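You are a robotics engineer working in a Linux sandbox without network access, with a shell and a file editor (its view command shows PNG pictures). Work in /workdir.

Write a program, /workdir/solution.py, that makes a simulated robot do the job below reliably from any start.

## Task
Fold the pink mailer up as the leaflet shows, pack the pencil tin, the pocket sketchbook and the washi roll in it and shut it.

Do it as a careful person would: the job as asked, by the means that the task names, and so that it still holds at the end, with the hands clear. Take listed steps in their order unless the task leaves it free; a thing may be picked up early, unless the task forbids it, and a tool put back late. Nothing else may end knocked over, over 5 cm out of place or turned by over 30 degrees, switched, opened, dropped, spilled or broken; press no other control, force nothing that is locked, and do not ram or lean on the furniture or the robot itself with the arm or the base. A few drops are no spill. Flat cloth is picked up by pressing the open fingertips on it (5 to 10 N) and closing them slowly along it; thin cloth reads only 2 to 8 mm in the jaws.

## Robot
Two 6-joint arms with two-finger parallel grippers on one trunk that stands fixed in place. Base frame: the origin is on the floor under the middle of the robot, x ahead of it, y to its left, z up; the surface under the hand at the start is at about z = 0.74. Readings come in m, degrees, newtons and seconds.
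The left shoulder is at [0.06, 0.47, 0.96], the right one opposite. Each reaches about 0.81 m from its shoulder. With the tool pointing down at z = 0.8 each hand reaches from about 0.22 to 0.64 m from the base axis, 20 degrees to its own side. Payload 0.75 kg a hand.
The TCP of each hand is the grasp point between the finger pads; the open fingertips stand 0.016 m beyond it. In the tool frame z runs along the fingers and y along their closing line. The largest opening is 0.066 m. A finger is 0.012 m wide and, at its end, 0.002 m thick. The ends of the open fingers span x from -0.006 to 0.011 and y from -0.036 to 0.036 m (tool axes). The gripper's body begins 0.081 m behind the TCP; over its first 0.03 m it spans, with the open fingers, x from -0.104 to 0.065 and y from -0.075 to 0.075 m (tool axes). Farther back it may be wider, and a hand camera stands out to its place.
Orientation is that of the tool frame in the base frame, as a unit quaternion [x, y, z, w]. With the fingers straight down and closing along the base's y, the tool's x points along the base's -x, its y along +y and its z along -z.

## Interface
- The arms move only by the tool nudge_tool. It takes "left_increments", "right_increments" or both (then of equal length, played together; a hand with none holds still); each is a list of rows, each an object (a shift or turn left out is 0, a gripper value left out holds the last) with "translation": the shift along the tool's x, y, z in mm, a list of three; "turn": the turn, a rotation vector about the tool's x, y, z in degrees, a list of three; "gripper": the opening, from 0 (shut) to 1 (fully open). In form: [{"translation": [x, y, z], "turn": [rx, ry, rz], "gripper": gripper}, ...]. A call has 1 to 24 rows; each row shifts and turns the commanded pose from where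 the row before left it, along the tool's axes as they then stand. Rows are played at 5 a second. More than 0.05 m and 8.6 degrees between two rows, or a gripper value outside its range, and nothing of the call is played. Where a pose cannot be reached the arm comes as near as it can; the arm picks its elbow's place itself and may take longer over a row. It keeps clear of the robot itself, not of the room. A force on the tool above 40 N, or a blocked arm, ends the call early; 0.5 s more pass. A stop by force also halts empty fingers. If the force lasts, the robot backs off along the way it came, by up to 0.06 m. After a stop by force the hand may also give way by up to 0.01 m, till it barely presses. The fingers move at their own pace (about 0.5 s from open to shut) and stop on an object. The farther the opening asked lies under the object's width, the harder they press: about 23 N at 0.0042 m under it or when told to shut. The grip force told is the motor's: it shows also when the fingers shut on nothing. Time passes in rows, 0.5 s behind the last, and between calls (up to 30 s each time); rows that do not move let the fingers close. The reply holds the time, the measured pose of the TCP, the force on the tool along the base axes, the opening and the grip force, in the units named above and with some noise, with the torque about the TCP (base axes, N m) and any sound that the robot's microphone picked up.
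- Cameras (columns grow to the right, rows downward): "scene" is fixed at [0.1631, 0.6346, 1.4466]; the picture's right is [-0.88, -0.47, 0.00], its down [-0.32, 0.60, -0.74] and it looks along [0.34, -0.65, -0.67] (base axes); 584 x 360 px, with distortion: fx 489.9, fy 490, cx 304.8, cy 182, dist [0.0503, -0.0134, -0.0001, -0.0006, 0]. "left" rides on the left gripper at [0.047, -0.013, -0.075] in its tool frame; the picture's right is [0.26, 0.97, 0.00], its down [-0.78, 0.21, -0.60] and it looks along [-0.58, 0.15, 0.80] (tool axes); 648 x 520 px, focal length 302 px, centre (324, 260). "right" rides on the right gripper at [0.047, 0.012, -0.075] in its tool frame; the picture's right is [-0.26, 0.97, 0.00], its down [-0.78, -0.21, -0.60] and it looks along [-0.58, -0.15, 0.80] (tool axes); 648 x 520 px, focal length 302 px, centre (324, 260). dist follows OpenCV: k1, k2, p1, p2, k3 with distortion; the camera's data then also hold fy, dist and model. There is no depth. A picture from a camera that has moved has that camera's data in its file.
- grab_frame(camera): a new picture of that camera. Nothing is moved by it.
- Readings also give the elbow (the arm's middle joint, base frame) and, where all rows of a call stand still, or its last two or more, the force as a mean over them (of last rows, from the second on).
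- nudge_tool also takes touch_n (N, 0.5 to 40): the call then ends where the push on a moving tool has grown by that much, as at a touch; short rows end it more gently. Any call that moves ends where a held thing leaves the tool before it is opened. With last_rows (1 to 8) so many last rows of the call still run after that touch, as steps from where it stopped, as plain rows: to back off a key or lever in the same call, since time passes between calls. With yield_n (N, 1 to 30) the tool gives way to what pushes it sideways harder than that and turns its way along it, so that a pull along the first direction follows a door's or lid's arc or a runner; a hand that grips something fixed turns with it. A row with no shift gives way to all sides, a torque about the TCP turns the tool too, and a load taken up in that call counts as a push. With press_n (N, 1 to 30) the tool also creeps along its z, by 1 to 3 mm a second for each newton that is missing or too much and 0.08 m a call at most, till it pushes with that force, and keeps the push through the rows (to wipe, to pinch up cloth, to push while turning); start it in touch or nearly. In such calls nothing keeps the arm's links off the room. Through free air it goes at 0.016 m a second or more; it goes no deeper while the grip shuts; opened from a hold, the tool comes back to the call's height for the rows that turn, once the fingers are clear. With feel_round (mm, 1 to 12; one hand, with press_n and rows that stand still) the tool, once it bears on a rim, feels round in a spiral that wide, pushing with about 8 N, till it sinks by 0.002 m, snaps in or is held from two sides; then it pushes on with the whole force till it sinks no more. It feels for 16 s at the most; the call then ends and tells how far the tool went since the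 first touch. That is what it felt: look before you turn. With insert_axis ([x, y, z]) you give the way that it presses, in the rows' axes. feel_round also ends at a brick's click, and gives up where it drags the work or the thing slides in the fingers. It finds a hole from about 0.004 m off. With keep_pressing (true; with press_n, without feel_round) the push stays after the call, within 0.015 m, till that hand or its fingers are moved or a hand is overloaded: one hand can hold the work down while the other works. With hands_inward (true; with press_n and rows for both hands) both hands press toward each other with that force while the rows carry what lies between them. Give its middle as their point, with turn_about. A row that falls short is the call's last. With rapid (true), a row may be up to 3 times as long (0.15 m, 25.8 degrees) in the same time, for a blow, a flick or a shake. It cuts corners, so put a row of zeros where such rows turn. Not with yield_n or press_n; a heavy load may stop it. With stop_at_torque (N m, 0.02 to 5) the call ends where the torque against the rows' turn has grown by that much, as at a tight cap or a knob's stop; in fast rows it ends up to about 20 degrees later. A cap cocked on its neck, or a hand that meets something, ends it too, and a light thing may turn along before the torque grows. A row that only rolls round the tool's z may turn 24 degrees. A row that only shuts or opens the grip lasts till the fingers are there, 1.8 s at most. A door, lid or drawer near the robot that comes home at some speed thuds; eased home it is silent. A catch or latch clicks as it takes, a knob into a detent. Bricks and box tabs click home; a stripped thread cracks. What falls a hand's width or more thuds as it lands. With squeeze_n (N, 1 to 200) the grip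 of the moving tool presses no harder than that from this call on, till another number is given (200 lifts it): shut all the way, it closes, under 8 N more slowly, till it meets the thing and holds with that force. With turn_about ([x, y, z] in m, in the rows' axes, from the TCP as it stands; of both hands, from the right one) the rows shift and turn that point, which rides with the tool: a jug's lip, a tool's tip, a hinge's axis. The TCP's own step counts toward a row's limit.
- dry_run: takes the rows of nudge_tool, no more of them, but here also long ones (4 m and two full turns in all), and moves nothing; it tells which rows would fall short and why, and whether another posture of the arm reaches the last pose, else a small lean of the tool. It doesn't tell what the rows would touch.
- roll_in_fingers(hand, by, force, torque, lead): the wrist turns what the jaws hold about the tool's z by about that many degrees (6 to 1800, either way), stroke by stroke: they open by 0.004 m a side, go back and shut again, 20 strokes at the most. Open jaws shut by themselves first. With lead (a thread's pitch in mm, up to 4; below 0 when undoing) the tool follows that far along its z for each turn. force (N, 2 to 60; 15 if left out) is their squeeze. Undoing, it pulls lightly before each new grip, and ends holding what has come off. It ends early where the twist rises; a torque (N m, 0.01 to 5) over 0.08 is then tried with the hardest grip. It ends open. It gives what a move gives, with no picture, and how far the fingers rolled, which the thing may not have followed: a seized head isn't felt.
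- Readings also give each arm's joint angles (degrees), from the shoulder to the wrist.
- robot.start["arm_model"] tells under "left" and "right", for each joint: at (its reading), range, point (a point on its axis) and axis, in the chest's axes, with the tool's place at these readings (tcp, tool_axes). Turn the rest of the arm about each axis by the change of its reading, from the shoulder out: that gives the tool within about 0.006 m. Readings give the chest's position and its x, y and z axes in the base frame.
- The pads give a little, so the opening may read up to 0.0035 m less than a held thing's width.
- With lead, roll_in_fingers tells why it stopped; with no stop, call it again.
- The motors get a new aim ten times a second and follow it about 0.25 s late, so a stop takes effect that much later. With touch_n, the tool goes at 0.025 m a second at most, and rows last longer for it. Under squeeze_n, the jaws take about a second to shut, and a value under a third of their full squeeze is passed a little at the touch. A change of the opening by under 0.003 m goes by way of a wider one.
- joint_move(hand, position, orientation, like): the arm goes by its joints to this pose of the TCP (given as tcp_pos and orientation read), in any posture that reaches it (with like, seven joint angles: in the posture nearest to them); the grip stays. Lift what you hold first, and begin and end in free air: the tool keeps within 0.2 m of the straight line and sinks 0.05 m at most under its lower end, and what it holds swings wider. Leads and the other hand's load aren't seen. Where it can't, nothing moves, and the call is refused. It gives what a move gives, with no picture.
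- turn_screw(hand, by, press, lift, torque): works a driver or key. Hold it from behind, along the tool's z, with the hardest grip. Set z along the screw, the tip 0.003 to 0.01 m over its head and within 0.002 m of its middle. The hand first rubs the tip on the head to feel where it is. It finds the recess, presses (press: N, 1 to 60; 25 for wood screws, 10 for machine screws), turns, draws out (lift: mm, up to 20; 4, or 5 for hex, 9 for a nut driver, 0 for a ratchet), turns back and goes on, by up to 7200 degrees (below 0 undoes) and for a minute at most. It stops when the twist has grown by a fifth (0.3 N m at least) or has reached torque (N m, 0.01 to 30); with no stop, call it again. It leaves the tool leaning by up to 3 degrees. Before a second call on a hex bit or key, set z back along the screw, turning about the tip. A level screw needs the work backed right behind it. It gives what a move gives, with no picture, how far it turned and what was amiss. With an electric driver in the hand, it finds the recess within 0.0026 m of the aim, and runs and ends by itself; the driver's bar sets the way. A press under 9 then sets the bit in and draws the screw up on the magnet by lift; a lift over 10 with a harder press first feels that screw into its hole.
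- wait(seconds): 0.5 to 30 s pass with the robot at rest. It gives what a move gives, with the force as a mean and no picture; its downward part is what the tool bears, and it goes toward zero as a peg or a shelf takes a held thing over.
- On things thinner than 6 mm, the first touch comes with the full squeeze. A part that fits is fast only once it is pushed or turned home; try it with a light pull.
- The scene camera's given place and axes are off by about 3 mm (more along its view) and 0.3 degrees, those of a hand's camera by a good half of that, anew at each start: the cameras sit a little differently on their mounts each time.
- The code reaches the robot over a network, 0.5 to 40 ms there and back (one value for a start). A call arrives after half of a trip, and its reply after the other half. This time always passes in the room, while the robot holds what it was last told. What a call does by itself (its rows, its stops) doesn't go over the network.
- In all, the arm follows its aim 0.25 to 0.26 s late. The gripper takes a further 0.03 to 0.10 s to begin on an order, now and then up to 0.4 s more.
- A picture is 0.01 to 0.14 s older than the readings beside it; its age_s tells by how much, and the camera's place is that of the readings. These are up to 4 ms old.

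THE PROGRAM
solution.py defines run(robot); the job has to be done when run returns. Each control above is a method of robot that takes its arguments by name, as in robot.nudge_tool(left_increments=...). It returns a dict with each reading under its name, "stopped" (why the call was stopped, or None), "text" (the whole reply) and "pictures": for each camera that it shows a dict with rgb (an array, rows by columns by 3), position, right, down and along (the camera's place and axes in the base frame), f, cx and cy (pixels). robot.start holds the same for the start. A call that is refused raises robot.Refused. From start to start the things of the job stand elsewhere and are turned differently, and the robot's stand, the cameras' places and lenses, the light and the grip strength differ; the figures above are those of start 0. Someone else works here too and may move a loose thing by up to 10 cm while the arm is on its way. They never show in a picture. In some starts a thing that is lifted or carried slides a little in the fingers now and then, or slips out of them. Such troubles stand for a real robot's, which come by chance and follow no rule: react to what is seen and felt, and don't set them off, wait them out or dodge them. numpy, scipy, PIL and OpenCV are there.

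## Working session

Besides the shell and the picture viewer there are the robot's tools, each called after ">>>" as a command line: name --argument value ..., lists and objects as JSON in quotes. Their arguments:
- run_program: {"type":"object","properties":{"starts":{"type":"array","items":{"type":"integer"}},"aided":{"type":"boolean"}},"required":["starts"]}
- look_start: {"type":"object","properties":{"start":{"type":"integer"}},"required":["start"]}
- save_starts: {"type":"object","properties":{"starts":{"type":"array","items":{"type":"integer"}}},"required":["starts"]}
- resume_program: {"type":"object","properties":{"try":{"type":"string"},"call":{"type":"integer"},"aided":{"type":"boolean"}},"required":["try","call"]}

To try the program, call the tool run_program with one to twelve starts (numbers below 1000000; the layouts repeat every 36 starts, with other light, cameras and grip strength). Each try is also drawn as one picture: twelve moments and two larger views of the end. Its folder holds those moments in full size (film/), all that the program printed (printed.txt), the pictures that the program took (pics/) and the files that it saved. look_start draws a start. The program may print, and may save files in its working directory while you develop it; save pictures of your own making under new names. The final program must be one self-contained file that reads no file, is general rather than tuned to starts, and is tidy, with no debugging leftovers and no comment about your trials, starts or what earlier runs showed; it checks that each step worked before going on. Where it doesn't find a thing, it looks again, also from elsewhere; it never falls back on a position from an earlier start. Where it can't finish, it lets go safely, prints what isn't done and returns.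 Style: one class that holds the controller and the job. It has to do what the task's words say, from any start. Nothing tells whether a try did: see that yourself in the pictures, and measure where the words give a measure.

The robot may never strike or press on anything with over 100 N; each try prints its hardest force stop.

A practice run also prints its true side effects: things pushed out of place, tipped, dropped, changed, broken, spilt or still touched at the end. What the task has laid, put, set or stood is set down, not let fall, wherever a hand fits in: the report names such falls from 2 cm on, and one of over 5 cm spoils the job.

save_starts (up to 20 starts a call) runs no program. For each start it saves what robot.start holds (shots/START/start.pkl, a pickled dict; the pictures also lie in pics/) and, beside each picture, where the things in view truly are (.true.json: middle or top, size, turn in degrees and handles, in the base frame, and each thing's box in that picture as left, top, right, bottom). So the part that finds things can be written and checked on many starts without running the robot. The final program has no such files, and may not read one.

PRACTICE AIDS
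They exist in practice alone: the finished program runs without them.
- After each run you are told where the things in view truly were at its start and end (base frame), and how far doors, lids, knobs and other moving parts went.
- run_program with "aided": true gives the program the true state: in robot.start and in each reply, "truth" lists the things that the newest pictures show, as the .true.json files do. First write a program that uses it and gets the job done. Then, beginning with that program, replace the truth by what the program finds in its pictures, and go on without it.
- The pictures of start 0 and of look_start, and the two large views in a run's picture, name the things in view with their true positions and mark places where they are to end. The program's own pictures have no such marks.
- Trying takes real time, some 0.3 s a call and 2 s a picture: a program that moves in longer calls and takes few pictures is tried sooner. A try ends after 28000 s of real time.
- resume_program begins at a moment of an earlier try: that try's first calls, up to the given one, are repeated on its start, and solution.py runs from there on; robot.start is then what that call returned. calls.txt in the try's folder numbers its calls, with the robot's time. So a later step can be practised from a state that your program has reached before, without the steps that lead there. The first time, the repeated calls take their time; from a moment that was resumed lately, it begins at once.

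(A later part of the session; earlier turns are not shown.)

```bash
cd /workdir; ls; wc -l src/*.py; cat src/c_job.py
```

```text
dev
f
o
pics
r
runs
shots
solution.py
src
src_0430
src_bak_090
start0
view
  344 src/a_geom.py
  292 src/a_vision.py
  343 src/b_motion.py
  172 src/b_sight.py
  510 src/c_job.py
  153 src/d_steps.py
 1814 total

    # ------------------------------------------------------------ folding

    def placed(self, name, point, fold):
        """A point of a panel's outer face, and the pose of that panel."""
        T = panel_poses({**self.fold, **fold})[name]
        return apply(T, [*point, 0]), T

    def work(self, hand, stroke, hold=None, force=0., weights=(1, 1, 1)):
        """Holds the card down with the other hand and goes to the start of a stroke."""
        if hold:
            self.let_go()
            self.make_way(OTHER[hand], [hold, drawn_back(hold, 75)])
            self.hold(OTHER[hand], hold, force)
        self.make_way(hand, stroke)
        self.travel(hand, stroke[0])
        self.move(hand, stroke[1:2])
        self.settle(hand, 1.5, 2, weights)

    def start(self, name, top=48):
        """Presses one fingertip on a flat panel, squeezes its edge with the other and turns it up till it keeps a little of the fold."""
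        out, (outside, dip) = PANELS[name].out, self.nips[name]
        axis = np.cross(out, Z)

        def stroke(lean, edge, finger):
            R = spin(out, lean) @ aim(pointing(heading(-out), dip), out * finger)
            foot = np.array([*edge, CARD + sole(R, OPEN)]) - out * (OPEN - outside)
            down = way(foot, R, OPEN, -finger)
            turned = [way(foot, spin(axis, a) @ R, OPEN - 4, -finger, fold={name: a})
                      for a in (0, .8, 2.3, 3.8, *top * np.array([.25, .5, .75, 1, .8, .55]))]
            return [shifted(down, Z * 45), shifted(down, Z * 6), down, *turned, shifted(turned[-1], Z * 60)]

        strokes = list(itertools.starmap(stroke, itertools.product((0, 10, -10, 20, -20, 30, -30, 40, -40), EDGES[name], (1, -1))))
        options = [(*rated, hand) for hand in HANDS for rated in self.ranked(hand, strokes, [name])[:1]]
        if not options:
            raise Halt(f'the {name} is out of reach')
        room, ways, hand = max(options, key=lambda option: option[0] - np.degrees(np.arccos(-option[1][0].pose[2, 2])) / 8)
        self.say('nip', hand, room, ways[0].pose[:3, 2] * 100)
        self.work(hand, ways, weights=(1, 1, 0))
        press = self.bear_down(hand, ways[2], 18, 30)
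        shut, *turned = [w._replace(gap=40, force=-press * Z) for w in ways[3:-1]]
        self.move(hand, [shut], rest=5, squeeze_n=12)
        self.say('closed', press, self.opening(hand), self.miss(hand), outside, dip)
        if self.opening(hand) < 54:
            self.nips[name] += 2 * (outside < 8), -.7 if self.miss(hand) @ out > 0 else .7
        else:
            self.nips[name] += self.opening(hand) - 61, 0
            self.move(hand, turned, 50)
            self.nips[name] += 0, .7 * (self.opening(hand) < 45)
            self.fold[name] = top * KEEPS - 8
        self.say('carried', press, self.opening(hand), self.miss(hand))
        w = self.here(hand)._replace(gap=OPEN)
        self.move(hand, [w, shifted(w, 0)], rest=2, squeeze_n=200)
        self.move(hand, [shifted(w, 60 * Z)])

    def slide(self, path):
        """Pinches a raised flap and slides the mailer by it through these poses, as far as the arm reaches."""
        def stroke(name, top, edge, lean, finger):
            out, rest = PANELS[name].out, self.fold[name]

            def at(a, gap, back=0.):
                point, T = self.placed(name, edge, {name: a})
                R = spin(np.cross(out, Z), max(0, 42 - a)) @ T[:3, :3] @ aim(spin(Z, lean) @ -out, Z * finger)
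                clear = np.interp(a, (25, 42), (0, gap / 2)) - (0 if gap else CARD / 2)
                return way(point + R[:, 2] * depth - T[:3, 2] * clear + T[:3, :3] @ out * back, R, gap, -finger, fold={name: a})

            depth = min(20, (self.placed(name, edge, {})[0][2] - 3 - abs(lean) / 10) / np.sin(np.radians(46)))
            held = [shifted(at(a, 0), 2 * Z) for a in np.linspace(max(rest, 42), max(rest, top), 3)]
            after = max(rest, top * KEEPS - 6)
            return ([shifted(at(rest, 30, depth + 14), 45 * Z), at(rest, 30, depth + 14), at(rest, 30), *held],
                    [shifted(at(max(after, 42), 0), 2 * Z), at(after, 30), at(after, 30, depth + 14), shifted(at(after, 30, depth + 14), 45 * Z)])

        def carried(w, pose):
            return w._replace(pose=inv(self.box) @ pose @ w.pose)

        flaps = [name for name in ('front wall', 'right inner wall', 'left inner wall')
                 if self.fold[name] > 9 and (name == 'front wall' or self.fold[name.replace('inner', 'outer')] < 15)]
        best = 0, 0
        for name, top, lean in itertools.product(flaps, (42, 66, 90), (0, 18, -18, 32, -32)):
            for edge, hand, finger in itertools.product(EDGES[name], HANDS[::-1], (1, -1)):
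                there, away = stroke(name, top, edge, lean, finger)
                poses = np.array([carried(w, pose).pose for pose in path for w in (there[-1], *away)])
                rooms = np.minimum(self.reach(hand, poses, 30), hand_distance(poses, 30, self.things())).reshape(len(path), -1).min(1)
                q = inverse(hand, self.box @ poses).reshape(len(path), -1, 6)
                swings = np.abs(q - np.r_[[inverse(hand, self.box @ there[-1].pose)], q[:-1, 0]][:, None]).max((1, 2))
                count = np.cumprod((rooms > 0) & (swings < 120)).sum()
                if count and (count, min(rooms[:count].min(), 6)) > best[:2]:
                    room = min(rooms[:count].min(), 6, self.clearance(hand, there, [name]))
                    if room > -3 and (count, room) > best[:2]:
                        best = count, room, hand, there, away
            if best[:2] == (len(path), 6):
                break
        if not best[0]:
            raise Halt('no flap to slide the mailer by')
        count, room, hand, there, away = best
        self.say('slide', hand, count, room, there[-1].fold, there[-1].pose[:3, 2] * 100)
        self.travel(OTHER[hand], self.parked(OTHER[hand]))
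        self.work(hand, there)
        self.move(hand, there[2:3], 60)
        self.move(hand, there[3:4], 35, rest=4)
        self.say('pinched', self.opening(hand), self.miss(hand))
        self.move(hand, there[4:] + [carried(there[-1], pose) for pose in path[:count]], 80, rest=1)
        self.box = path[count - 1]
        self.move(hand, away[:2], 50, rest=1)
        self.move(hand, away[2:])
        self.fold.update(away[-1].fold)

    def lift(self, hand, crease, name, edges, top, spots, push, force=14.):
        """Gets a finger under the raised edge of a panel, folds the crease to the angle top and lets it set."""
        out = PANELS[crease].out
        axis, start = np.cross(out, Z), self.fold[crease]
        leans = np.array((0, 12, 24, 34)) * -SIDE[hand] * -out[1] if out[1] else (0, 12, -12, 24, -24)

        def stroke(first, last, edge, lean, finger):
            def under(a, load=1):
                point, T = self.placed(name, edge, {crease: a})
                slant, gap = np.interp(a, (25, 110), (first, last)), np.interp(a, (55, 95), (OPEN, 30))
                R = spin(out, lean) @ aim(pointing(heading(-out), slant), out * finger)
                steep = spin(axis, max(a, 85 - slant))
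                depth = min(11 + sole(R, OPEN), point[2] - 2.5 - sole(R, OPEN)) if a < 77 else 11 + sole(R, OPEN)
                inward = -out * np.interp(a, (20, 60), (push, 0))
                w = way(point - steep @ out * depth, R, gap, finger, (T[:3, 2] * push + inward) * load, {crease: a})
                return touching(w, apply(T, patch(name, *edge)), -steep[:, 2], finger)

            ways = [shifted(under(start), out * 8 + Z * 45), shifted(under(start), out * 8)]
            ways += [under(a) for a in np.linspace(start, top, int((top - start) / 12) + 2)]
            ways += [under(a, 0) for a in np.linspace(top, max(start, top * KEEPS - 10), 5)[1:]]
            return ways + [shifted(ways[-1], out * 8 + Z * 45)]

        strokes = itertools.starmap(stroke, itertools.product((22, 8), (8, 20, 32), edges, leans, (1, -1)))
        self.press_through(hand, *self.plan(hand, strokes, spots, [name]), force, 5)

    def press_through(self, hand, ways, hold, force, back):
        self.say('tool', ways[0].pose[:3, 2] * 100)
        self.work(hand, ways, hold, force)
        self.move(hand, ways[2:-back], 70, rest=3)
        self.say('pressed', self.miss(hand), self.miss(self.holding))
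        self.move(hand, ways[-back:], 80)
        self.fold.update({name: max(self.fold[name], a * KEEPS - 7) for name, a in ways[-back - 1].fold.items()})

    def push(self, hand, crease, contact, top, spots, load, avoid=np.zeros((0, 3))):
        """Folds a crease that is already raised to the angle top, with shut fingertips on the outer face of a panel."""
        angles = np.linspace(self.fold[crease], top, int((top - self.fold[crease]) / 18) + 2)
        contacts = [contact(a) for a in angles]
        places = list(itertools.starmap(self.placed, contacts))
        arm = np.concatenate([where - np.outer(np.arange(90, 220, 20), pointing(90 + 90 * SIDE[hand], 35)) for where, _ in places])
        cloud = np.concatenate([widened(arm, 70), self.obstacles()] + [card_points({**self.fold, **fold}) for *_, fold in contacts])
        room, hold = self.best_hold(*self.holds(OTHER[hand], spots), cloud, 6)
        if hold is None:
            raise Halt('no room to hold the mailer')
        self.say('hold', round(room), apply(hold.pose, TIP), hold.pose[:3, 2] * 100)
        others = np.r_[thinned(widened(self.arm_points(OTHER[hand], hold), 8), 12), self.things()]
        ways = [Way(pose, 0., T[:3, 2] * load, fold)
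                for pose, (_, T), (*_, fold) in zip(self.route(hand, contacts, others, avoid), places, contacts)]
        near = shifted(ways[0], -unit(ways[0].force * [1, 1, 0]) * 9)
        back = [shifted(w, 0) for w in ways[max(0, np.searchsorted(angles, top * KEEPS - 4) - 1):-1][::-1]]
        stroke = [shifted(near, -near.pose[:3, 2] * 35), near, *ways, *back, shifted(back[-1], -back[-1].pose[:3, 2] * 35)]
        self.press_through(hand, stroke, hold, 22, len(back) + 1)

    def bend_back_wall(self):
        """Pushes the lid forward, first by its wing and then ever lower down, so that no other crease gives way."""
        def contact(a):
            x, y = [np.interp(a, (40, 75, 95), stops) for stops in ((103, 62, 45), (184, 152, 128))]
            return 'lid' if x < 72 else 'right lid wing', (x, y), {'back wall': a}

        self.push('right', 'back wall', contact, 156, [(-135, -10), (-120, -10)], 3)

    def swing(self, hand, end):
        """Pushes an ear round its upright crease, low down so that its wall gives way but little, and never from behind the lid's wing."""
        name, wall, s = f'{hand} {end} ear', f'{end} wall', SIDE[hand]
        y = np.sign(PANELS[name].outline[0, 1]) * (51.5 + 12 / np.sin(np.radians(self.fold[wall])))

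        def contact(a):
            return name, (s * 117, y), {name: a, wall: self.fold[wall] + np.interp(a, (0, 16, 60, 160), (0, 8, 2, -6))}

        wing = f'{hand} lid wing'
        swept = [apply(panel_poses({**self.fold, 'back wall': self.fold['back wall'] + a})[wing], panel_points(wing)) for a in range(-35, 26, 10)]
        self.push(hand, name, contact, 164, [(-10 * s, 0), (-25 * s, 0), (-45 * s, 0)], 1.5, thinned(np.concatenate(swept), 12))

    def brace(self, hand, *ends):
        """Presses on the ears of one side and draws them on till their walls stand upright; with both, it goes on holding the box."""
        s, ears, walls = SIDE[hand], [f'{hand} {end} ear' for end in ends], [f'{end} wall' for end in ends]
        self.let_go()

        def points(x, fold):
            found = [self.placed(ear, (x * s, np.sign(PANELS[ear].outline[0, 1]) * (171.2 - .59 * x)), fold)[0] for ear in ears]
            return found[0], found[-1] + Y / 100

        x = next((x for x in range(116, 123) if norm(np.subtract(*points(x, {}))[:2]) < OPEN + 5), 123)

        def stroke(tilt, finger):
            def at(t, force):
                fold = {name: self.fold[name] + (91 - self.fold[name]) * t for name in walls + ears}
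                front, back = points(x, fold)
                R = aim(pointing(heading(back - front) + 90 * s, tilt), (back - front) * finger)
                lower = unit(R[:, 2] * 61 + R[:, 0] * 22 * np.sign(R[2, 0]))
                tip = (front + back) / 2 + lower * 14 + R[:, 0] * 5.5 * np.sign(R[2, 0])
                return way(tip, R, np.clip(norm((back - front)[:2]) - 5, 0, OPEN), 0, -Z * force, fold)

            last = [at(1, 18)] if ends[1:] else [at(.4, 1), shifted(at(.4, 0), Z * 40 + s * 15 * X)]
            return [shifted(at(0, 0), Z * 50 + s * 15 * X), shifted(at(0, 0), Z * 10), at(0, 9), at(.5, 9), at(1, 9), *last]

        ways = self.roomiest(hand, itertools.starmap(stroke, itertools.product((56, 50, 62), (1, -1))), ears)
        self.work(hand, ways)
        self.move(hand, ways[2:5], 15, rest=1)
        self.say('braced', x, self.opening(hand), self.miss(hand))
        self.move(hand, ways[5:], 50)
        self.fold.update(ways[-1].fold)
        if ends[1:]:
            self.holding = hand

    def tighten(self):
        """Draws the ears on by what the walls still lack."""
        w, (front, back) = self.here(self.holding), [np.clip(88 - self.fold[wall], 0, 10) * .85 for wall in WALLS]
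        to = frame(p=[0, (front - back) / 2, -(front + back) / 2]) @ w.pose
        self.move(self.holding, [w._replace(pose=to, gap=max(0, w.gap - front - back))], 8, rest=2)
        self.say('braced', self.opening(self.holding), self.miss(self.holding))

    def rock(self):
        """Shifts the bracing hand's load from one ear to the other."""
        w = self.here(self.holding)
        self.move(self.holding, [w._replace(pose=w.pose @ frame(p=TIP) @ frame(spin(Z, a)) @ frame(p=-TIP), gap=w.gap - 4)
                                  for a in (4, 8, 8, 0, -8, -8, 0)])

    def open_lid(self, hand, to):
        """Bends the lid back, out of the hands' way."""
        def stroke(x, azimuth, tilt, roll):
            def at(a):
                point, T = self.placed('lid', (x * SIDE[hand], 195), {'lid': a})
                R = aim(pointing(90 + azimuth * SIDE[hand], tilt + (a - to) / 4), spin(Z, roll) @ X)
                return way(point + T[:3, 2] * 6, R, fold={'lid': a})

            ways = list(map(at, np.linspace(self.fold['lid'], to, 7)))
            return [shifted(ways[0], 15 * Z - 25 * Y), *ways, *ways[-2:2:-1], shifted(ways[3], 30 * Z - 15 * Y)]

        strokes = itertools.starmap(stroke, itertools.product((50,), (30, 15, 50), (30, 38, 22), range(0, 360, 45)))
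        ways = self.roomiest(hand, strokes, ['lid', 'tuck flap'])
        self.travel(hand, ways[0])
        self.move(hand, ways[1:8], 90, rest=2)
        self.say('lid', self.miss(hand))
< truncated lines 262-280 >
..., (20, 36), (tilt, early))) @ aim(pointing(90 + 90 * s, lean), -s * finger * X)
                point, T = self.placed(names[2], (192 * s, y), fold)
                gap = np.clip((86 - s * point[0]) / np.cos(np.radians(lean)), 13, OPEN)
                w = way(point, R, gap, finger, T[:3, 2] * 2, fold)
                return touching(w, apply(T, patch(names[2], 192 * s, y)), -T[:3, 2], finger)

            ways = list(itertools.starmap(at, stages))
            near = shifted(ways[0], s * 10 * X + again * 6 * Z)
            return [shifted(near, s * 30 * X + 20 * Z + again * 10 * Z), near, *ways]

        ways = self.roomiest(hand, itertools.starmap(stroke, itertools.product((8, 0), (16, 8), (0, -8, 8), (s, -s))), names)
        self.work(hand, ways)
        self.move(hand, ways[2:], 55, rest=1)
        self.fold.update(ways[-1].fold)
        self.say('rolled', self.opening(hand), self.miss(hand))
        return [shifted(w, 0) for w in ways]

    def seat(self, hand, braced):
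        """Pinches the rolled wall, leaning out of the way of the other hand, which presses its ridge till the tab clicks."""
        s, far, names = SIDE[hand], OTHER[hand], tuple(f'{hand} {part}' for part in SIDE_WALL)
        upright = aim(-Z, X * np.sign(self.here(hand).pose[0, 1]))
        alongs = [pointing(90 - s * (90 - azimuth), tilt) for tilt in (24, 32, 16, 40) for azimuth in (-15, -30, 0, -45)]
        turns = [aim(along, np.cross(along, spin(Z, yaw) @ X)) for along in alongs for yaw in (0, 180, 25, -25, 155, 205)]
        presses = np.array([way(np.array([76 * s, y, 68.5]), R).pose for R in turns for y in (24, 36, 12)])
        room = np.min([self.reach(far, presses, 0), self.reach(far, presses @ frame(p=-45 * Z), 0),
                       hand_distance(presses, 0, card_points(self.fold), BODY) - 5,
                       hand_distance(presses, 0, card_points(self.fold, names), FINGERS) + 2], 0)
        options = []
        for tilt, y in itertools.product((32, 24, 40, 46), (0, -8, 8, 16)):
            pinch = way(np.array([80 * s, y, 35]), spin(X, tilt) @ upright, 20)
            free = np.minimum(room, min(8, self.clearance(hand, [pinch], names) + 4))
            for sunk, allowed in (0, 0), (45, 6):
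                apart_by = hand_distance(frame(p=-sunk * Z) @ presses[free > -6], 0, self.arm_points(hand, pinch))
                free[free > -6] = np.minimum(free[free > -6], apart_by + allowed)
            options.append((free.max(), pinch, Way(presses[free.argmax()], 0., np.zeros(3), {})))
        free, pinch, press = max(options, key=lambda option: option[0])
        if free <= -6:
            raise Halt(f'no room to press the {names[1]}')
        self.say('seat', free, apply(pinch.pose, TIP), pinch.pose[:3, 2] * 100, apply(press.pose, TIP), press.pose[:3, 2] * 100, press.pose[:3, 0] * 100)
        clicks = self.clicks
        self.move(hand, [pinch], 40)
        self.settle(hand, 2, 2)
        self.move(hand, [pinch._replace(gap=0)], rest=6, squeeze_n=6)
        self.say('pinched', self.opening(hand), self.miss(hand))
        if braced:
            self.rock()
        self.move(hand, [pinch._replace(gap=0)], rest=4, squeeze_n=22)
        self.say('pinched', self.opening(hand), self.miss(hand))
        self.let_go()
        self.move(hand, [pinch._replace(gap=0)], rest=2, squeeze_n=3)
        self.say('released', self.opening(hand), self.miss(hand))
        press = shifted(press, X * self.miss(hand)[0])
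        self.travel(far, shifted(press, 12 * Z - 60 * press.pose[:3, 2]))
        for off in 0, 1.5:
            if self.clicks > clicks:
                break
            over = shifted(press, Z * 9 + X * s * off)
            self.move(far, [over], 50)
            self.settle(far, 1.2, 3, (1, .3, 0))
            for force in 6, 11, 16, 21, 26:
                self.move(far, [shifted(over, -10 * Z)._replace(force=force * (s * .2 * X - Z))], 25, rest=1)
                self.say('press', off, force, self.miss(far))
                if self.clicks > clicks and force > 15 or self.miss(far)[2] < -7:
                    break
            self.move(far, [over], 40)
        self.move(far, [shifted(press, 12 * Z - 60 * press.pose[:3, 2])])
        if self.clicks > clicks:
            self.move(hand, [pinch._replace(gap=26)], rest=2, squeeze_n=200)
            self.move(hand, [shifted(pinch, -60 * pinch.pose[:3, 2])._replace(gap=26)])
            self.fold.update(zip(names, (90, 82, 98, 90, 90)))
        return self.clicks > clicks

    def from_side(self, hand, T, slant, finger):
        """The tool's axes for fingers that come from the side and close across a panel that lies at T."""
        return T[:3, :3] @ aim(spin(Z, slant * SIDE[hand]) @ X * -SIDE[hand], Z * finger)

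    def hold_lid(self, hand):
        """Pinches the lid from the side, across its flat wing."""
        s, name, T = SIDE[hand], f'{hand} lid wing', panel_poses(self.fold)['lid']
        self.let_go()

        def stroke(slant, finger):
            R = self.from_side(hand, T, slant, finger)
            grip = way(apply(T, [52 * s, 160, CARD / 2]), R, 56)
            return [shifted(grip, -far * R[:, 2]) for far in (125, 90, 45, 0)]

        ways = self.roomiest(hand, itertools.starmap(stroke, itertools.product((12, 0, 24), (1, -1))), [name, 'lid'])
        self.work(hand, ways)
        self.move(hand, ways[2:], 80)
        self.move(hand, [ways[-1]._replace(gap=0)], rest=4)
        self.say('lid held', self.opening(hand), self.miss(hand))
        self.holding, self.way_out, self.fold[name] = hand, ways[::-1], 0.

    def bend(self, hand, crease, name, ys, top, spots=()):
        """Pinches a panel from the side and turns it round a crease."""
        s, start, rest = SIDE[hand], self.fold[crease], top * KEEPS - 8

        def stroke(slant, y, finger):
            def at(a, gap=0, back=0):
                T = panel_poses({**self.fold, crease: a})[name]
                R = self.from_side(hand, T, slant, finger)
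                return way(apply(T, [50 * s, y, CARD / 2]) - back * R[:, 2], R, gap, fold={crease: a})

            clear = 28 if name == 'tuck flap' else 85
            return [at(start, 44, clear + 40), at(start, 44, clear), at(start, 44), *map(at, np.linspace(start, top, 10)),
                    *map(at, np.linspace(top, rest, 5)), at(rest, 36), at(rest, 36, clear + 30)]

        strokes = itertools.starmap(stroke, itertools.product((0, 12, -12, 24, 36), ys, (1, -1)))
        ways, hold = self.plan(hand, strokes, spots, [name, 'lid', f'{hand} lid wing'])
        self.work(hand, ways, hold, 18)
        self.move(hand, ways[2:3], 60)
        self.move(hand, ways[3:4], rest=5, squeeze_n=14)
        self.say('pinched', self.opening(hand), self.miss(hand))
        self.move(hand, ways[4:13], 80, rest=2)
        self.say('bent', self.opening(hand), self.miss(hand))
        self.move(hand, ways[13:-2], 80)
        self.move(hand, ways[-2:-1], rest=2, squeeze_n=200)
        self.move(hand, ways[-1:])
        self.fold.update(ways[-1].fold)

    def fold_wing(self, hand):
        """One finger takes the wing round while the other goes behind the lid; then the two press it flat and hold the lid."""
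        s, name, T = SIDE[hand], f'{hand} lid wing', panel_poses(self.fold)['lid']

        def stroke(slant, finger):
            R = self.from_side(hand, T, slant, finger)

            def at(x, z, a, gap=46, load=0):
                force = T[:3, :3] @ spin(Y, -s * a) @ Z * load
                return way(apply(T, [s * (72 + x), 168 + max(0, x - 10) * np.tan(np.radians(slant)), z]), R, gap, finger, force, {name: a})

            arc = [at(38 * np.cos(np.radians(a)), 38 * np.sin(np.radians(a)), a, load=1.3 * (a > 0)) for a in np.linspace(-25, 90, 7)]
            return [at(105, -18, 0), at(66, -18, 0), *arc, at(-26, 36, 126, load=1.7), at(-44, 34, 142, 42, 1.5),
                    at(-54, 21, 157, 25), at(-59, 10, 170, 0),
                    at(-54, 21, 157, 25), at(-44, 34, 142, 42), at(-24, 36, 122), at(10, 36, 92), at(70, 36, 92)]

        strokes = itertools.starmap(stroke, itertools.product((12, 0, 24), (1, -1)))
        ways = self.roomiest(hand, strokes, [name, 'lid'])
        self.work(hand, ways)
        self.move(hand, ways[2:-7], 70)
        self.move(hand, ways[-7:-5], 30, rest=3)
        self.say('wing pressed', self.opening(hand), self.miss(hand))
        self.let_go()
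        self.fold.update(ways[-1].fold)
        self.holding, self.way_out = hand, ways[-5:]

    def lower_lid(self, hand, to=68):
        """Draws the lid forward from behind with shut fingers, so that its wings enter the box."""
        s, start = SIDE[hand], self.fold['lid']

        def stroke(x, lean, roll):
            def at(a):
                fold = {'lid': a, 'back wall': np.interp(a, (-30, 20), (self.fold['back wall'], 90))}
                corner, T = self.placed('lid', (x * s, 214.4), fold)
                R = aim(spin(Y, lean * s) @ -Z, spin(Z, roll) @ X)
                down = unit(R[:, 2] * np.interp(a, (0, 20), (1, 0)) - T[:3, 1] * np.interp(a, (0, 20), (0, 1)))
                return touching(way(corner + down * 30, R, force=T[:3, 2], fold=fold), apply(T, patch('lid', x * s, 198)),
                                unit(Y * np.interp(a, (0, 20), (1, 0)) - T[:3, 2] * np.interp(a, (0, 20), (0, 1))))

            ways = list(map(at, np.linspace(start, to, int((to - start) / 12) + 2)))
            near, back = shifted(ways[0], 10 * Y), [shifted(at(a), 0) for a in np.linspace(to, to - 40, 4)[1:]]
            return [shifted(near, -125 * near.pose[:3, 2]), shifted(near, -45 * near.pose[:3, 2]), near, *ways, *back, shifted(back[-1], 70 * Z)]

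        strokes = itertools.starmap(stroke, itertools.product((25, 40), (16, 24, 32, 8), (90, 270, 0, 180)))
        ways, hold = self.plan(hand, strokes, [(-82 * s, y, 66) for y in (0, -20)], LID)
        self.work(hand, ways, hold, 18)
        self.move(hand, ways[2:-4], 60, rest=1)
        self.say('lowered', self.miss(hand))
        self.move(hand, ways[-4:], 50)
        self.fold.update({'lid': 21., 'back wall': 90.})

    def tuck(self, hand):
        """Two fingers straddle the lid's front edge, bend the flap in behind the front wall and bring the lid down."""
        s, lid, flap = SIDE[hand], self.fold['lid'], self.fold['tuck flap']
        stages = [*np.linspace((lid, flap), (52, 126), 6), (60, 126), (69, 122)]

        def stroke(x, lean, finger):
            def at(lid, flap, tilt=None):
                fold = {'lid': lid, 'tuck flap': flap, 'back wall': 90}
                rear, front = self.placed('lid', (x * s, 177), fold)[0], self.placed('tuck flap', (x * s, 247), fold)[0]
                across = unit(rear - front) if tilt is None else spin(X, tilt) @ Y
                R = aim(spin(across, lean * s) @ np.cross(across, X), across * finger)
                return way(rear + R[:, 2] * -5.5 * np.sin(np.radians(lean)), R, norm(rear - front) if tilt is None else OPEN, finger, fold=fold)

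            ways = list(itertools.starmap(at, stages)) + [at(71, 108, 24), at(80, 98, 16), at(91, 90, 16)]
            return [drawn_back(ways[0], 65), shifted(ways[0], -14 * ways[0].pose[:3, 2]), *ways]

        ways = self.roomiest(hand, itertools.starmap(stroke, itertools.product((20, 35), (8, 16, 24, 0), (1, -1))), LID)
        self.work(hand, ways)
        self.move(hand, ways[2:], 40)
        self.press_shut(hand, ways[-1])

    def press_shut(self, hand, w):
        """With one fingertip on the lid and the other before the front wall, draws the walls upright so that the flap wedges."""
        closed = shifted(w, 9.5 * Y + 3 * Z)._replace(gap=40, force=-12 * Z)
        self.move(hand, [w._replace(force=-10 * Z)], 30, rest=1)
        self.say('on lid', self.miss(hand))
        self.move(hand, [closed], 8, rest=4, squeeze_n=8)
        self.say('shut', self.opening(hand), self.miss(hand))
        self.move(hand, [shifted(closed, 2 * Z)._replace(gap=56), shifted(closed, 14 * Z)._replace(gap=56)], 15, squeeze_n=200)
        self.move(hand, [drawn_back(closed, 70)._replace(gap=56)])
        self.fold.update({'front wall': 90., 'back wall': 90., 'lid': 91., 'tuck flap': 88.})

    # ------------------------------------------------------------ packing

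    def pack(self, name):
        """Takes a thing from where it was seen and sets it down at its spot in the box."""
        hand, (pose, size) = 'left', self.places[name]
        here, there, gap = inv(self.box) @ pose, frame(p=[*THINGS[name].spot, CARD]), size[0] + 7
        turns = range(0, 360, 30 if size[0] == size[1] else 180)
        self.carrying = name

        def stroke(T, R, heights, gap):
            low = way(apply(T, Z * (3.5 + sole(R, OPEN))), T[:3, :3] @ R, gap)
            return [shifted(low, -far * low.pose[:3, 2]) for far in heights]

        options = []
        for tilt in 0, 10, -10, 20, -20, 30, -30:
            R = aim(pointing(90, tilt), X)
            picks = [stroke(here @ frame(spin(Z, turn)), R, (90, 28, 0), min(OPEN, gap + 15)) for turn in turns]
            puts = [stroke(there @ frame(spin(Z, turn)), R, (115, 28, 0), gap) for turn in (0, 180)]
            picks, puts = [self.ranked(hand, strokes, enough=6.)[:1] for strokes in (picks, puts)]
            options += [(min(pick[0], put[0]), pick[1], put[1]) for pick in picks for put in puts]
        self.carrying = None
        if not options:
            raise Halt(f'the {name} is out of reach')
        room, pick, put = max(options, key=lambda option: option[0])
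        self.say('pack', name, room, pick[0].pose[:3, 2] * 100, put[0].pose[:3, 2] * 100)
        self.make_way(hand, pick + put)
        self.travel(hand, pick[0])
        misfit, place = find_thing(self.shot(hand), name, self.floor)
        self.say('again', misfit, place and place.pose[:3, 3] - pose[:3, 3])
        if misfit > 30 or norm(place.pose[:3, 3] - pose[:3, 3]) > 8:
            raise Halt(f'the {name} has moved')
        self.move(hand, pick[1:2])
        self.settle(hand, 1.5, 2)
        self.move(hand, pick[2:], 40)
        self.settle(hand, 1.5, 1, (0, 0, 1))
        self.move(hand, [pick[2]._replace(gap=0)], rest=5, squeeze_n=18)
        self.say('gripped', self.opening(hand), self.miss(hand))
        if abs(self.opening(hand) + 1.5 - size[0]) > 4:
            raise Halt(f'the {name} is not in the fingers')
        self.carrying, off = name, (self.miss(hand)[2] + .5) * Z
        self.move(hand, [shifted(pick[2], 30 * Z)._replace(gap=0), pick[0]._replace(gap=0)], 80)
        self.travel(hand, put[0]._replace(gap=0))
        self.move(hand, [put[1]._replace(gap=0)], 80)
        self.settle(hand, 1.2, 3)
        self.move(hand, [shifted(put[2], off)._replace(gap=0, force=-2 * Z)], 30, rest=1)
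        self.say('put', self.opening(hand), self.miss(hand))
        self.carrying, self.places[name] = None, Place(self.box @ there, size)
        self.move(hand, [shifted(put[2], off)], rest=3, squeeze_n=200)
        self.move(hand, put[1::-1], 60)
```

```bash
cd /workdir; cat src/d_steps.py; cat r f o; cat dev/stub.py
```

```text
    # ------------------------------------------------------------ the job

    def attempt(self, what, done, action, *moved, tries=3):
        """Acts, looks and acts again till a step is done; without what, the job goes on even if it is not."""
        trouble = 'it did not hold'
        for _ in range(tries):
            if done():
                return
            self.mark(what)
            try:
                action()
                self.let_go()
            except Halt as halt:
                trouble = halt
                self.say('TROUBLE', halt)
                self.back_off()
            self.look(*moved)
        if what and not done():
            raise Halt(f'{what}: {trouble}')

    def spot(self, wanted, fold, room=12):
        """The nearest pose, turned alike, at which the card lies on the table and keeps clear of the tray and the leaflet."""
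        poses, shifts = panel_poses(fold), corners(np.arange(-150, 101, 5), np.arange(-150, 151, 5), [0])
        card = apply(wanted, thinned(np.concatenate([apply(poses[name], panel_points(name)) for name in PANELS]), 12))
        base = apply(wanted, panel_points('base'))
        shifts = shifts[(shifts @ self.ahead < self.from_leaflet(card).min() - room) & (shifts @ self.ahead > self.front + 5 - (base @ self.ahead).min())]
        for shift in shifts[norm(shifts, axis=1).argsort()]:
            if beyond(self.tray, card[card[:, 2] < TABLE + 35] + shift).min() > 14:
                return frame(p=shift) @ wanted
        return wanted

    def place(self, x, y, yaw=-90, fold=None, room=12, tries=3):
        """Slides the mailer to where both arms can work on it, with room behind it even when the creases go as far as fold."""
        to = self.spot(planar(x, y, yaw), {**self.fold, **(fold or {})}, room)

        def slide():
            self.slide([self.spot(between(self.box, to, t), self.fold) for t in np.linspace(0, 1, 7)[1:-1]] + [to])

        self.say('place', to[:2, 3])
        self.attempt(None, lambda: np.less(apart(self.box, to), (12, 4)).all(), slide, *[name for name in EDGES if self.fold[name] > 9], tries=tries)

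    def fold_to(self, name, least, action, *moved, tries=3):
        self.attempt(f'folding the {name}', lambda: self.fold[name] > least, action, name, *moved, tries=tries)

    def start_fold(self, name):
        self.fold_to(name, 11, lambda: self.start(name), tries=6)

    def raise_walls(self):
        nearest = min(('right inner wall', 'front wall', 'left inner wall'), key=lambda name: (self.box[:3, :3] @ PANELS[name].out) @ [.2, 1, 0])
        for name in dict.fromkeys((nearest, 'right inner wall')):
            self.start_fold(name)
            self.place(370, -110, tries=2)
        for name in 'left inner wall', 'right lid wing':
            self.start_fold(name)
        spots = [(-20, 0), (-40, 0), (-60, 0), (-60, -25), (-105, -10)]
        self.fold_to('back wall', 30, lambda: self.lift('right', 'back wall', 'right lid wing', [(103, 196.5)], 108, spots, 1.5), 'lid', 'right lid wing')
        self.fold_to('back wall', 62, self.bend_back_wall, 'lid', 'right lid wing')
        self.place(373, -110)
        self.start_fold('front wall')
        edges, spots = [(24, -114.3), (44, -114.3), (62, -114.3)], [(-25, 30), (-45, 30), (-60, 25), (-100, 20)]
        self.fold_to('front wall', 65, lambda: self.lift('right', 'front wall', 'front wall', edges, 144, spots, 3, 22))

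    def fold_ears(self):
        for end, hand in itertools.product(ENDS, HANDS):
            self.fold_to(f'{hand} {end} ear', 72, lambda: self.swing(hand, end), f'{end} wall')

    def stand_walls(self, hand):
        """Holds the front and back walls upright by their ears, with the lid bent back."""
        slack = [end for end in ENDS if self.fold[f'{end} wall'] < 64]
        for end in slack:
            self.brace(hand, end)
        if slack:
            self.look(*WALLS)
        self.brace(hand, *ENDS)
        self.look(*WALLS)
        if min(map(self.fold.get, WALLS)) < 78:
            raise Halt('the walls did not come upright')
        if self.fold['lid'] > -30:
            self.open_lid(OTHER[hand], -100)
            self.look('lid', *WALLS)
        self.tighten()

    def roll_wall(self, hand):
        s, first, (outer, top, inner, *ears) = SIDE[hand], not self.latched, [f'{hand} {part}' for part in SIDE_WALL]
        spots = [(-20 * s, 0), (-40 * s, 0), (0, 0)] if first else [(-81 * s, 0, 66)]

        def roll():
            if first:
                self.stand_walls(OTHER[hand])
            ways = self.roll_over(hand)
            if norm(self.miss(hand)) > 14 or not self.seat(hand, first):
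                self.move(hand, ways[-1:], 30, rest=2, squeeze_n=200)
                self.move(hand, ways[::-1], 55)
                self.fold.update({outer: 51., top: 34., inner: 70.})

        self.fold_to(outer, 35, lambda: self.lift(hand, outer, inner, [(214 * s, -20)], 100, spots, 1.5, 16), top, inner)
        if first:
            self.place(345, -50, fold={'back wall': 85, 'lid': -90})
        self.attempt(f'locking the {hand} wall', lambda: self.fold[outer] > 82 and self.fold[top] + self.fold[inner] > 160, roll, outer, top, inner)
        self.fold.update(zip((outer, top, inner, *ears), (90, 82, 98, 90, 90)))
        self.latched.append(hand)
        self.place(340, 0, room=12 if first else 95)

    def is_packed(self, name):
        pose, size = self.places[name]
        return beyond(Place(self.box @ frame(p=3 * Y), (132, 94)), outline_points(self.places[name])).max() < 0

    def pack_things(self):
        for name in THINGS:
            self.mark(name)
            for _ in range(7):
                self.find(name)
                if self.is_packed(name):
                    break
                try:
                    self.pack(name)
                except Halt as halt:
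                    self.say('TROUBLE', halt)
                    self.back_off()
            else:
                raise Halt(f'packing the {name}')
            self.packed.append(name)
        self.look()

    def fold_lid_flaps(self):
        def fold():
            self.hold_lid('left')
            if self.fold['tuck flap'] < 50:
                self.bend('right', 'tuck flap', 'tuck flap', [243], 140)
            self.fold_wing('right')
            self.fold_wing('left')

        self.attempt('folding the lid\'s flaps', lambda: self.fold['tuck flap'] > 50 and min(self.fold[name] for name in LID[2:]) > 78, fold, *LID)

    def shut(self):
        def close():
            self.lower_lid('right')
            self.look('lid')
            self.tuck('right')

        self.place(350, 0, -94)
        self.attempt('shutting the lid', lambda: self.fold['back wall'] + self.fold['lid'] > 175, close, 'lid', 'tuck flap', tries=1)

    def steps(self):
        return [('find the mailer and the things', self.prepare), ('raise the front and back walls', self.raise_walls),
                ('fold the ears in', self.fold_ears), ('roll the left wall over', lambda: self.roll_wall('left')),
                ('roll the right wall over', lambda: self.roll_wall('right')), ('pack the things', self.pack_things),
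                ('fold the lid\'s wings and flap', self.fold_lid_flaps), ('shut the lid', self.shut)]

    def prepare(self):
        self.find_mailer()
        self.survey(self.calibrate())
#!/bin/bash
# r run call [code] : solution.py that resumes there
cat > /workdir/solution.py <<F
import sys; sys.path.insert(0,'/workdir/dev')
from harness import *
def job(s):
    ${3:-s.go(8)}
run=dev(('$1',$2)${4:+,$4})(job)
F
#!/bin/bash
# f run : short log
/workdir/o $1 | grep -v "MARK\|place \[\|carried\|slide " | sed 's/ err .* TILT/ TILT/; s/ err .*//; s/LOOK [0-9/]* //' | cut -c1-140
#!/bin/bash
# o run [from to] : log without routine lines; with a range everything
d=$(ls -d /workdir/runs/${1}* | tail -1)
if [ -n "$2" ]; then awk -v a=$2 -v b=$3 '$1>=a && $1<=b' $d/out.txt; else grep -v -E '^[0-9]+ (\.|travel|tool|room|measure|nip|closed|plan|hold|find) ' $d/out.txt; fi | sed 's/array//g; s/np.float64//g; s/  */ /g; s/\[ /[/g; s/ cpu[0-9]*//'
import sys; sys.path.insert(0,'/workdir/dev')
from harness import *
run=dev()(lambda s: s.go(8))
```

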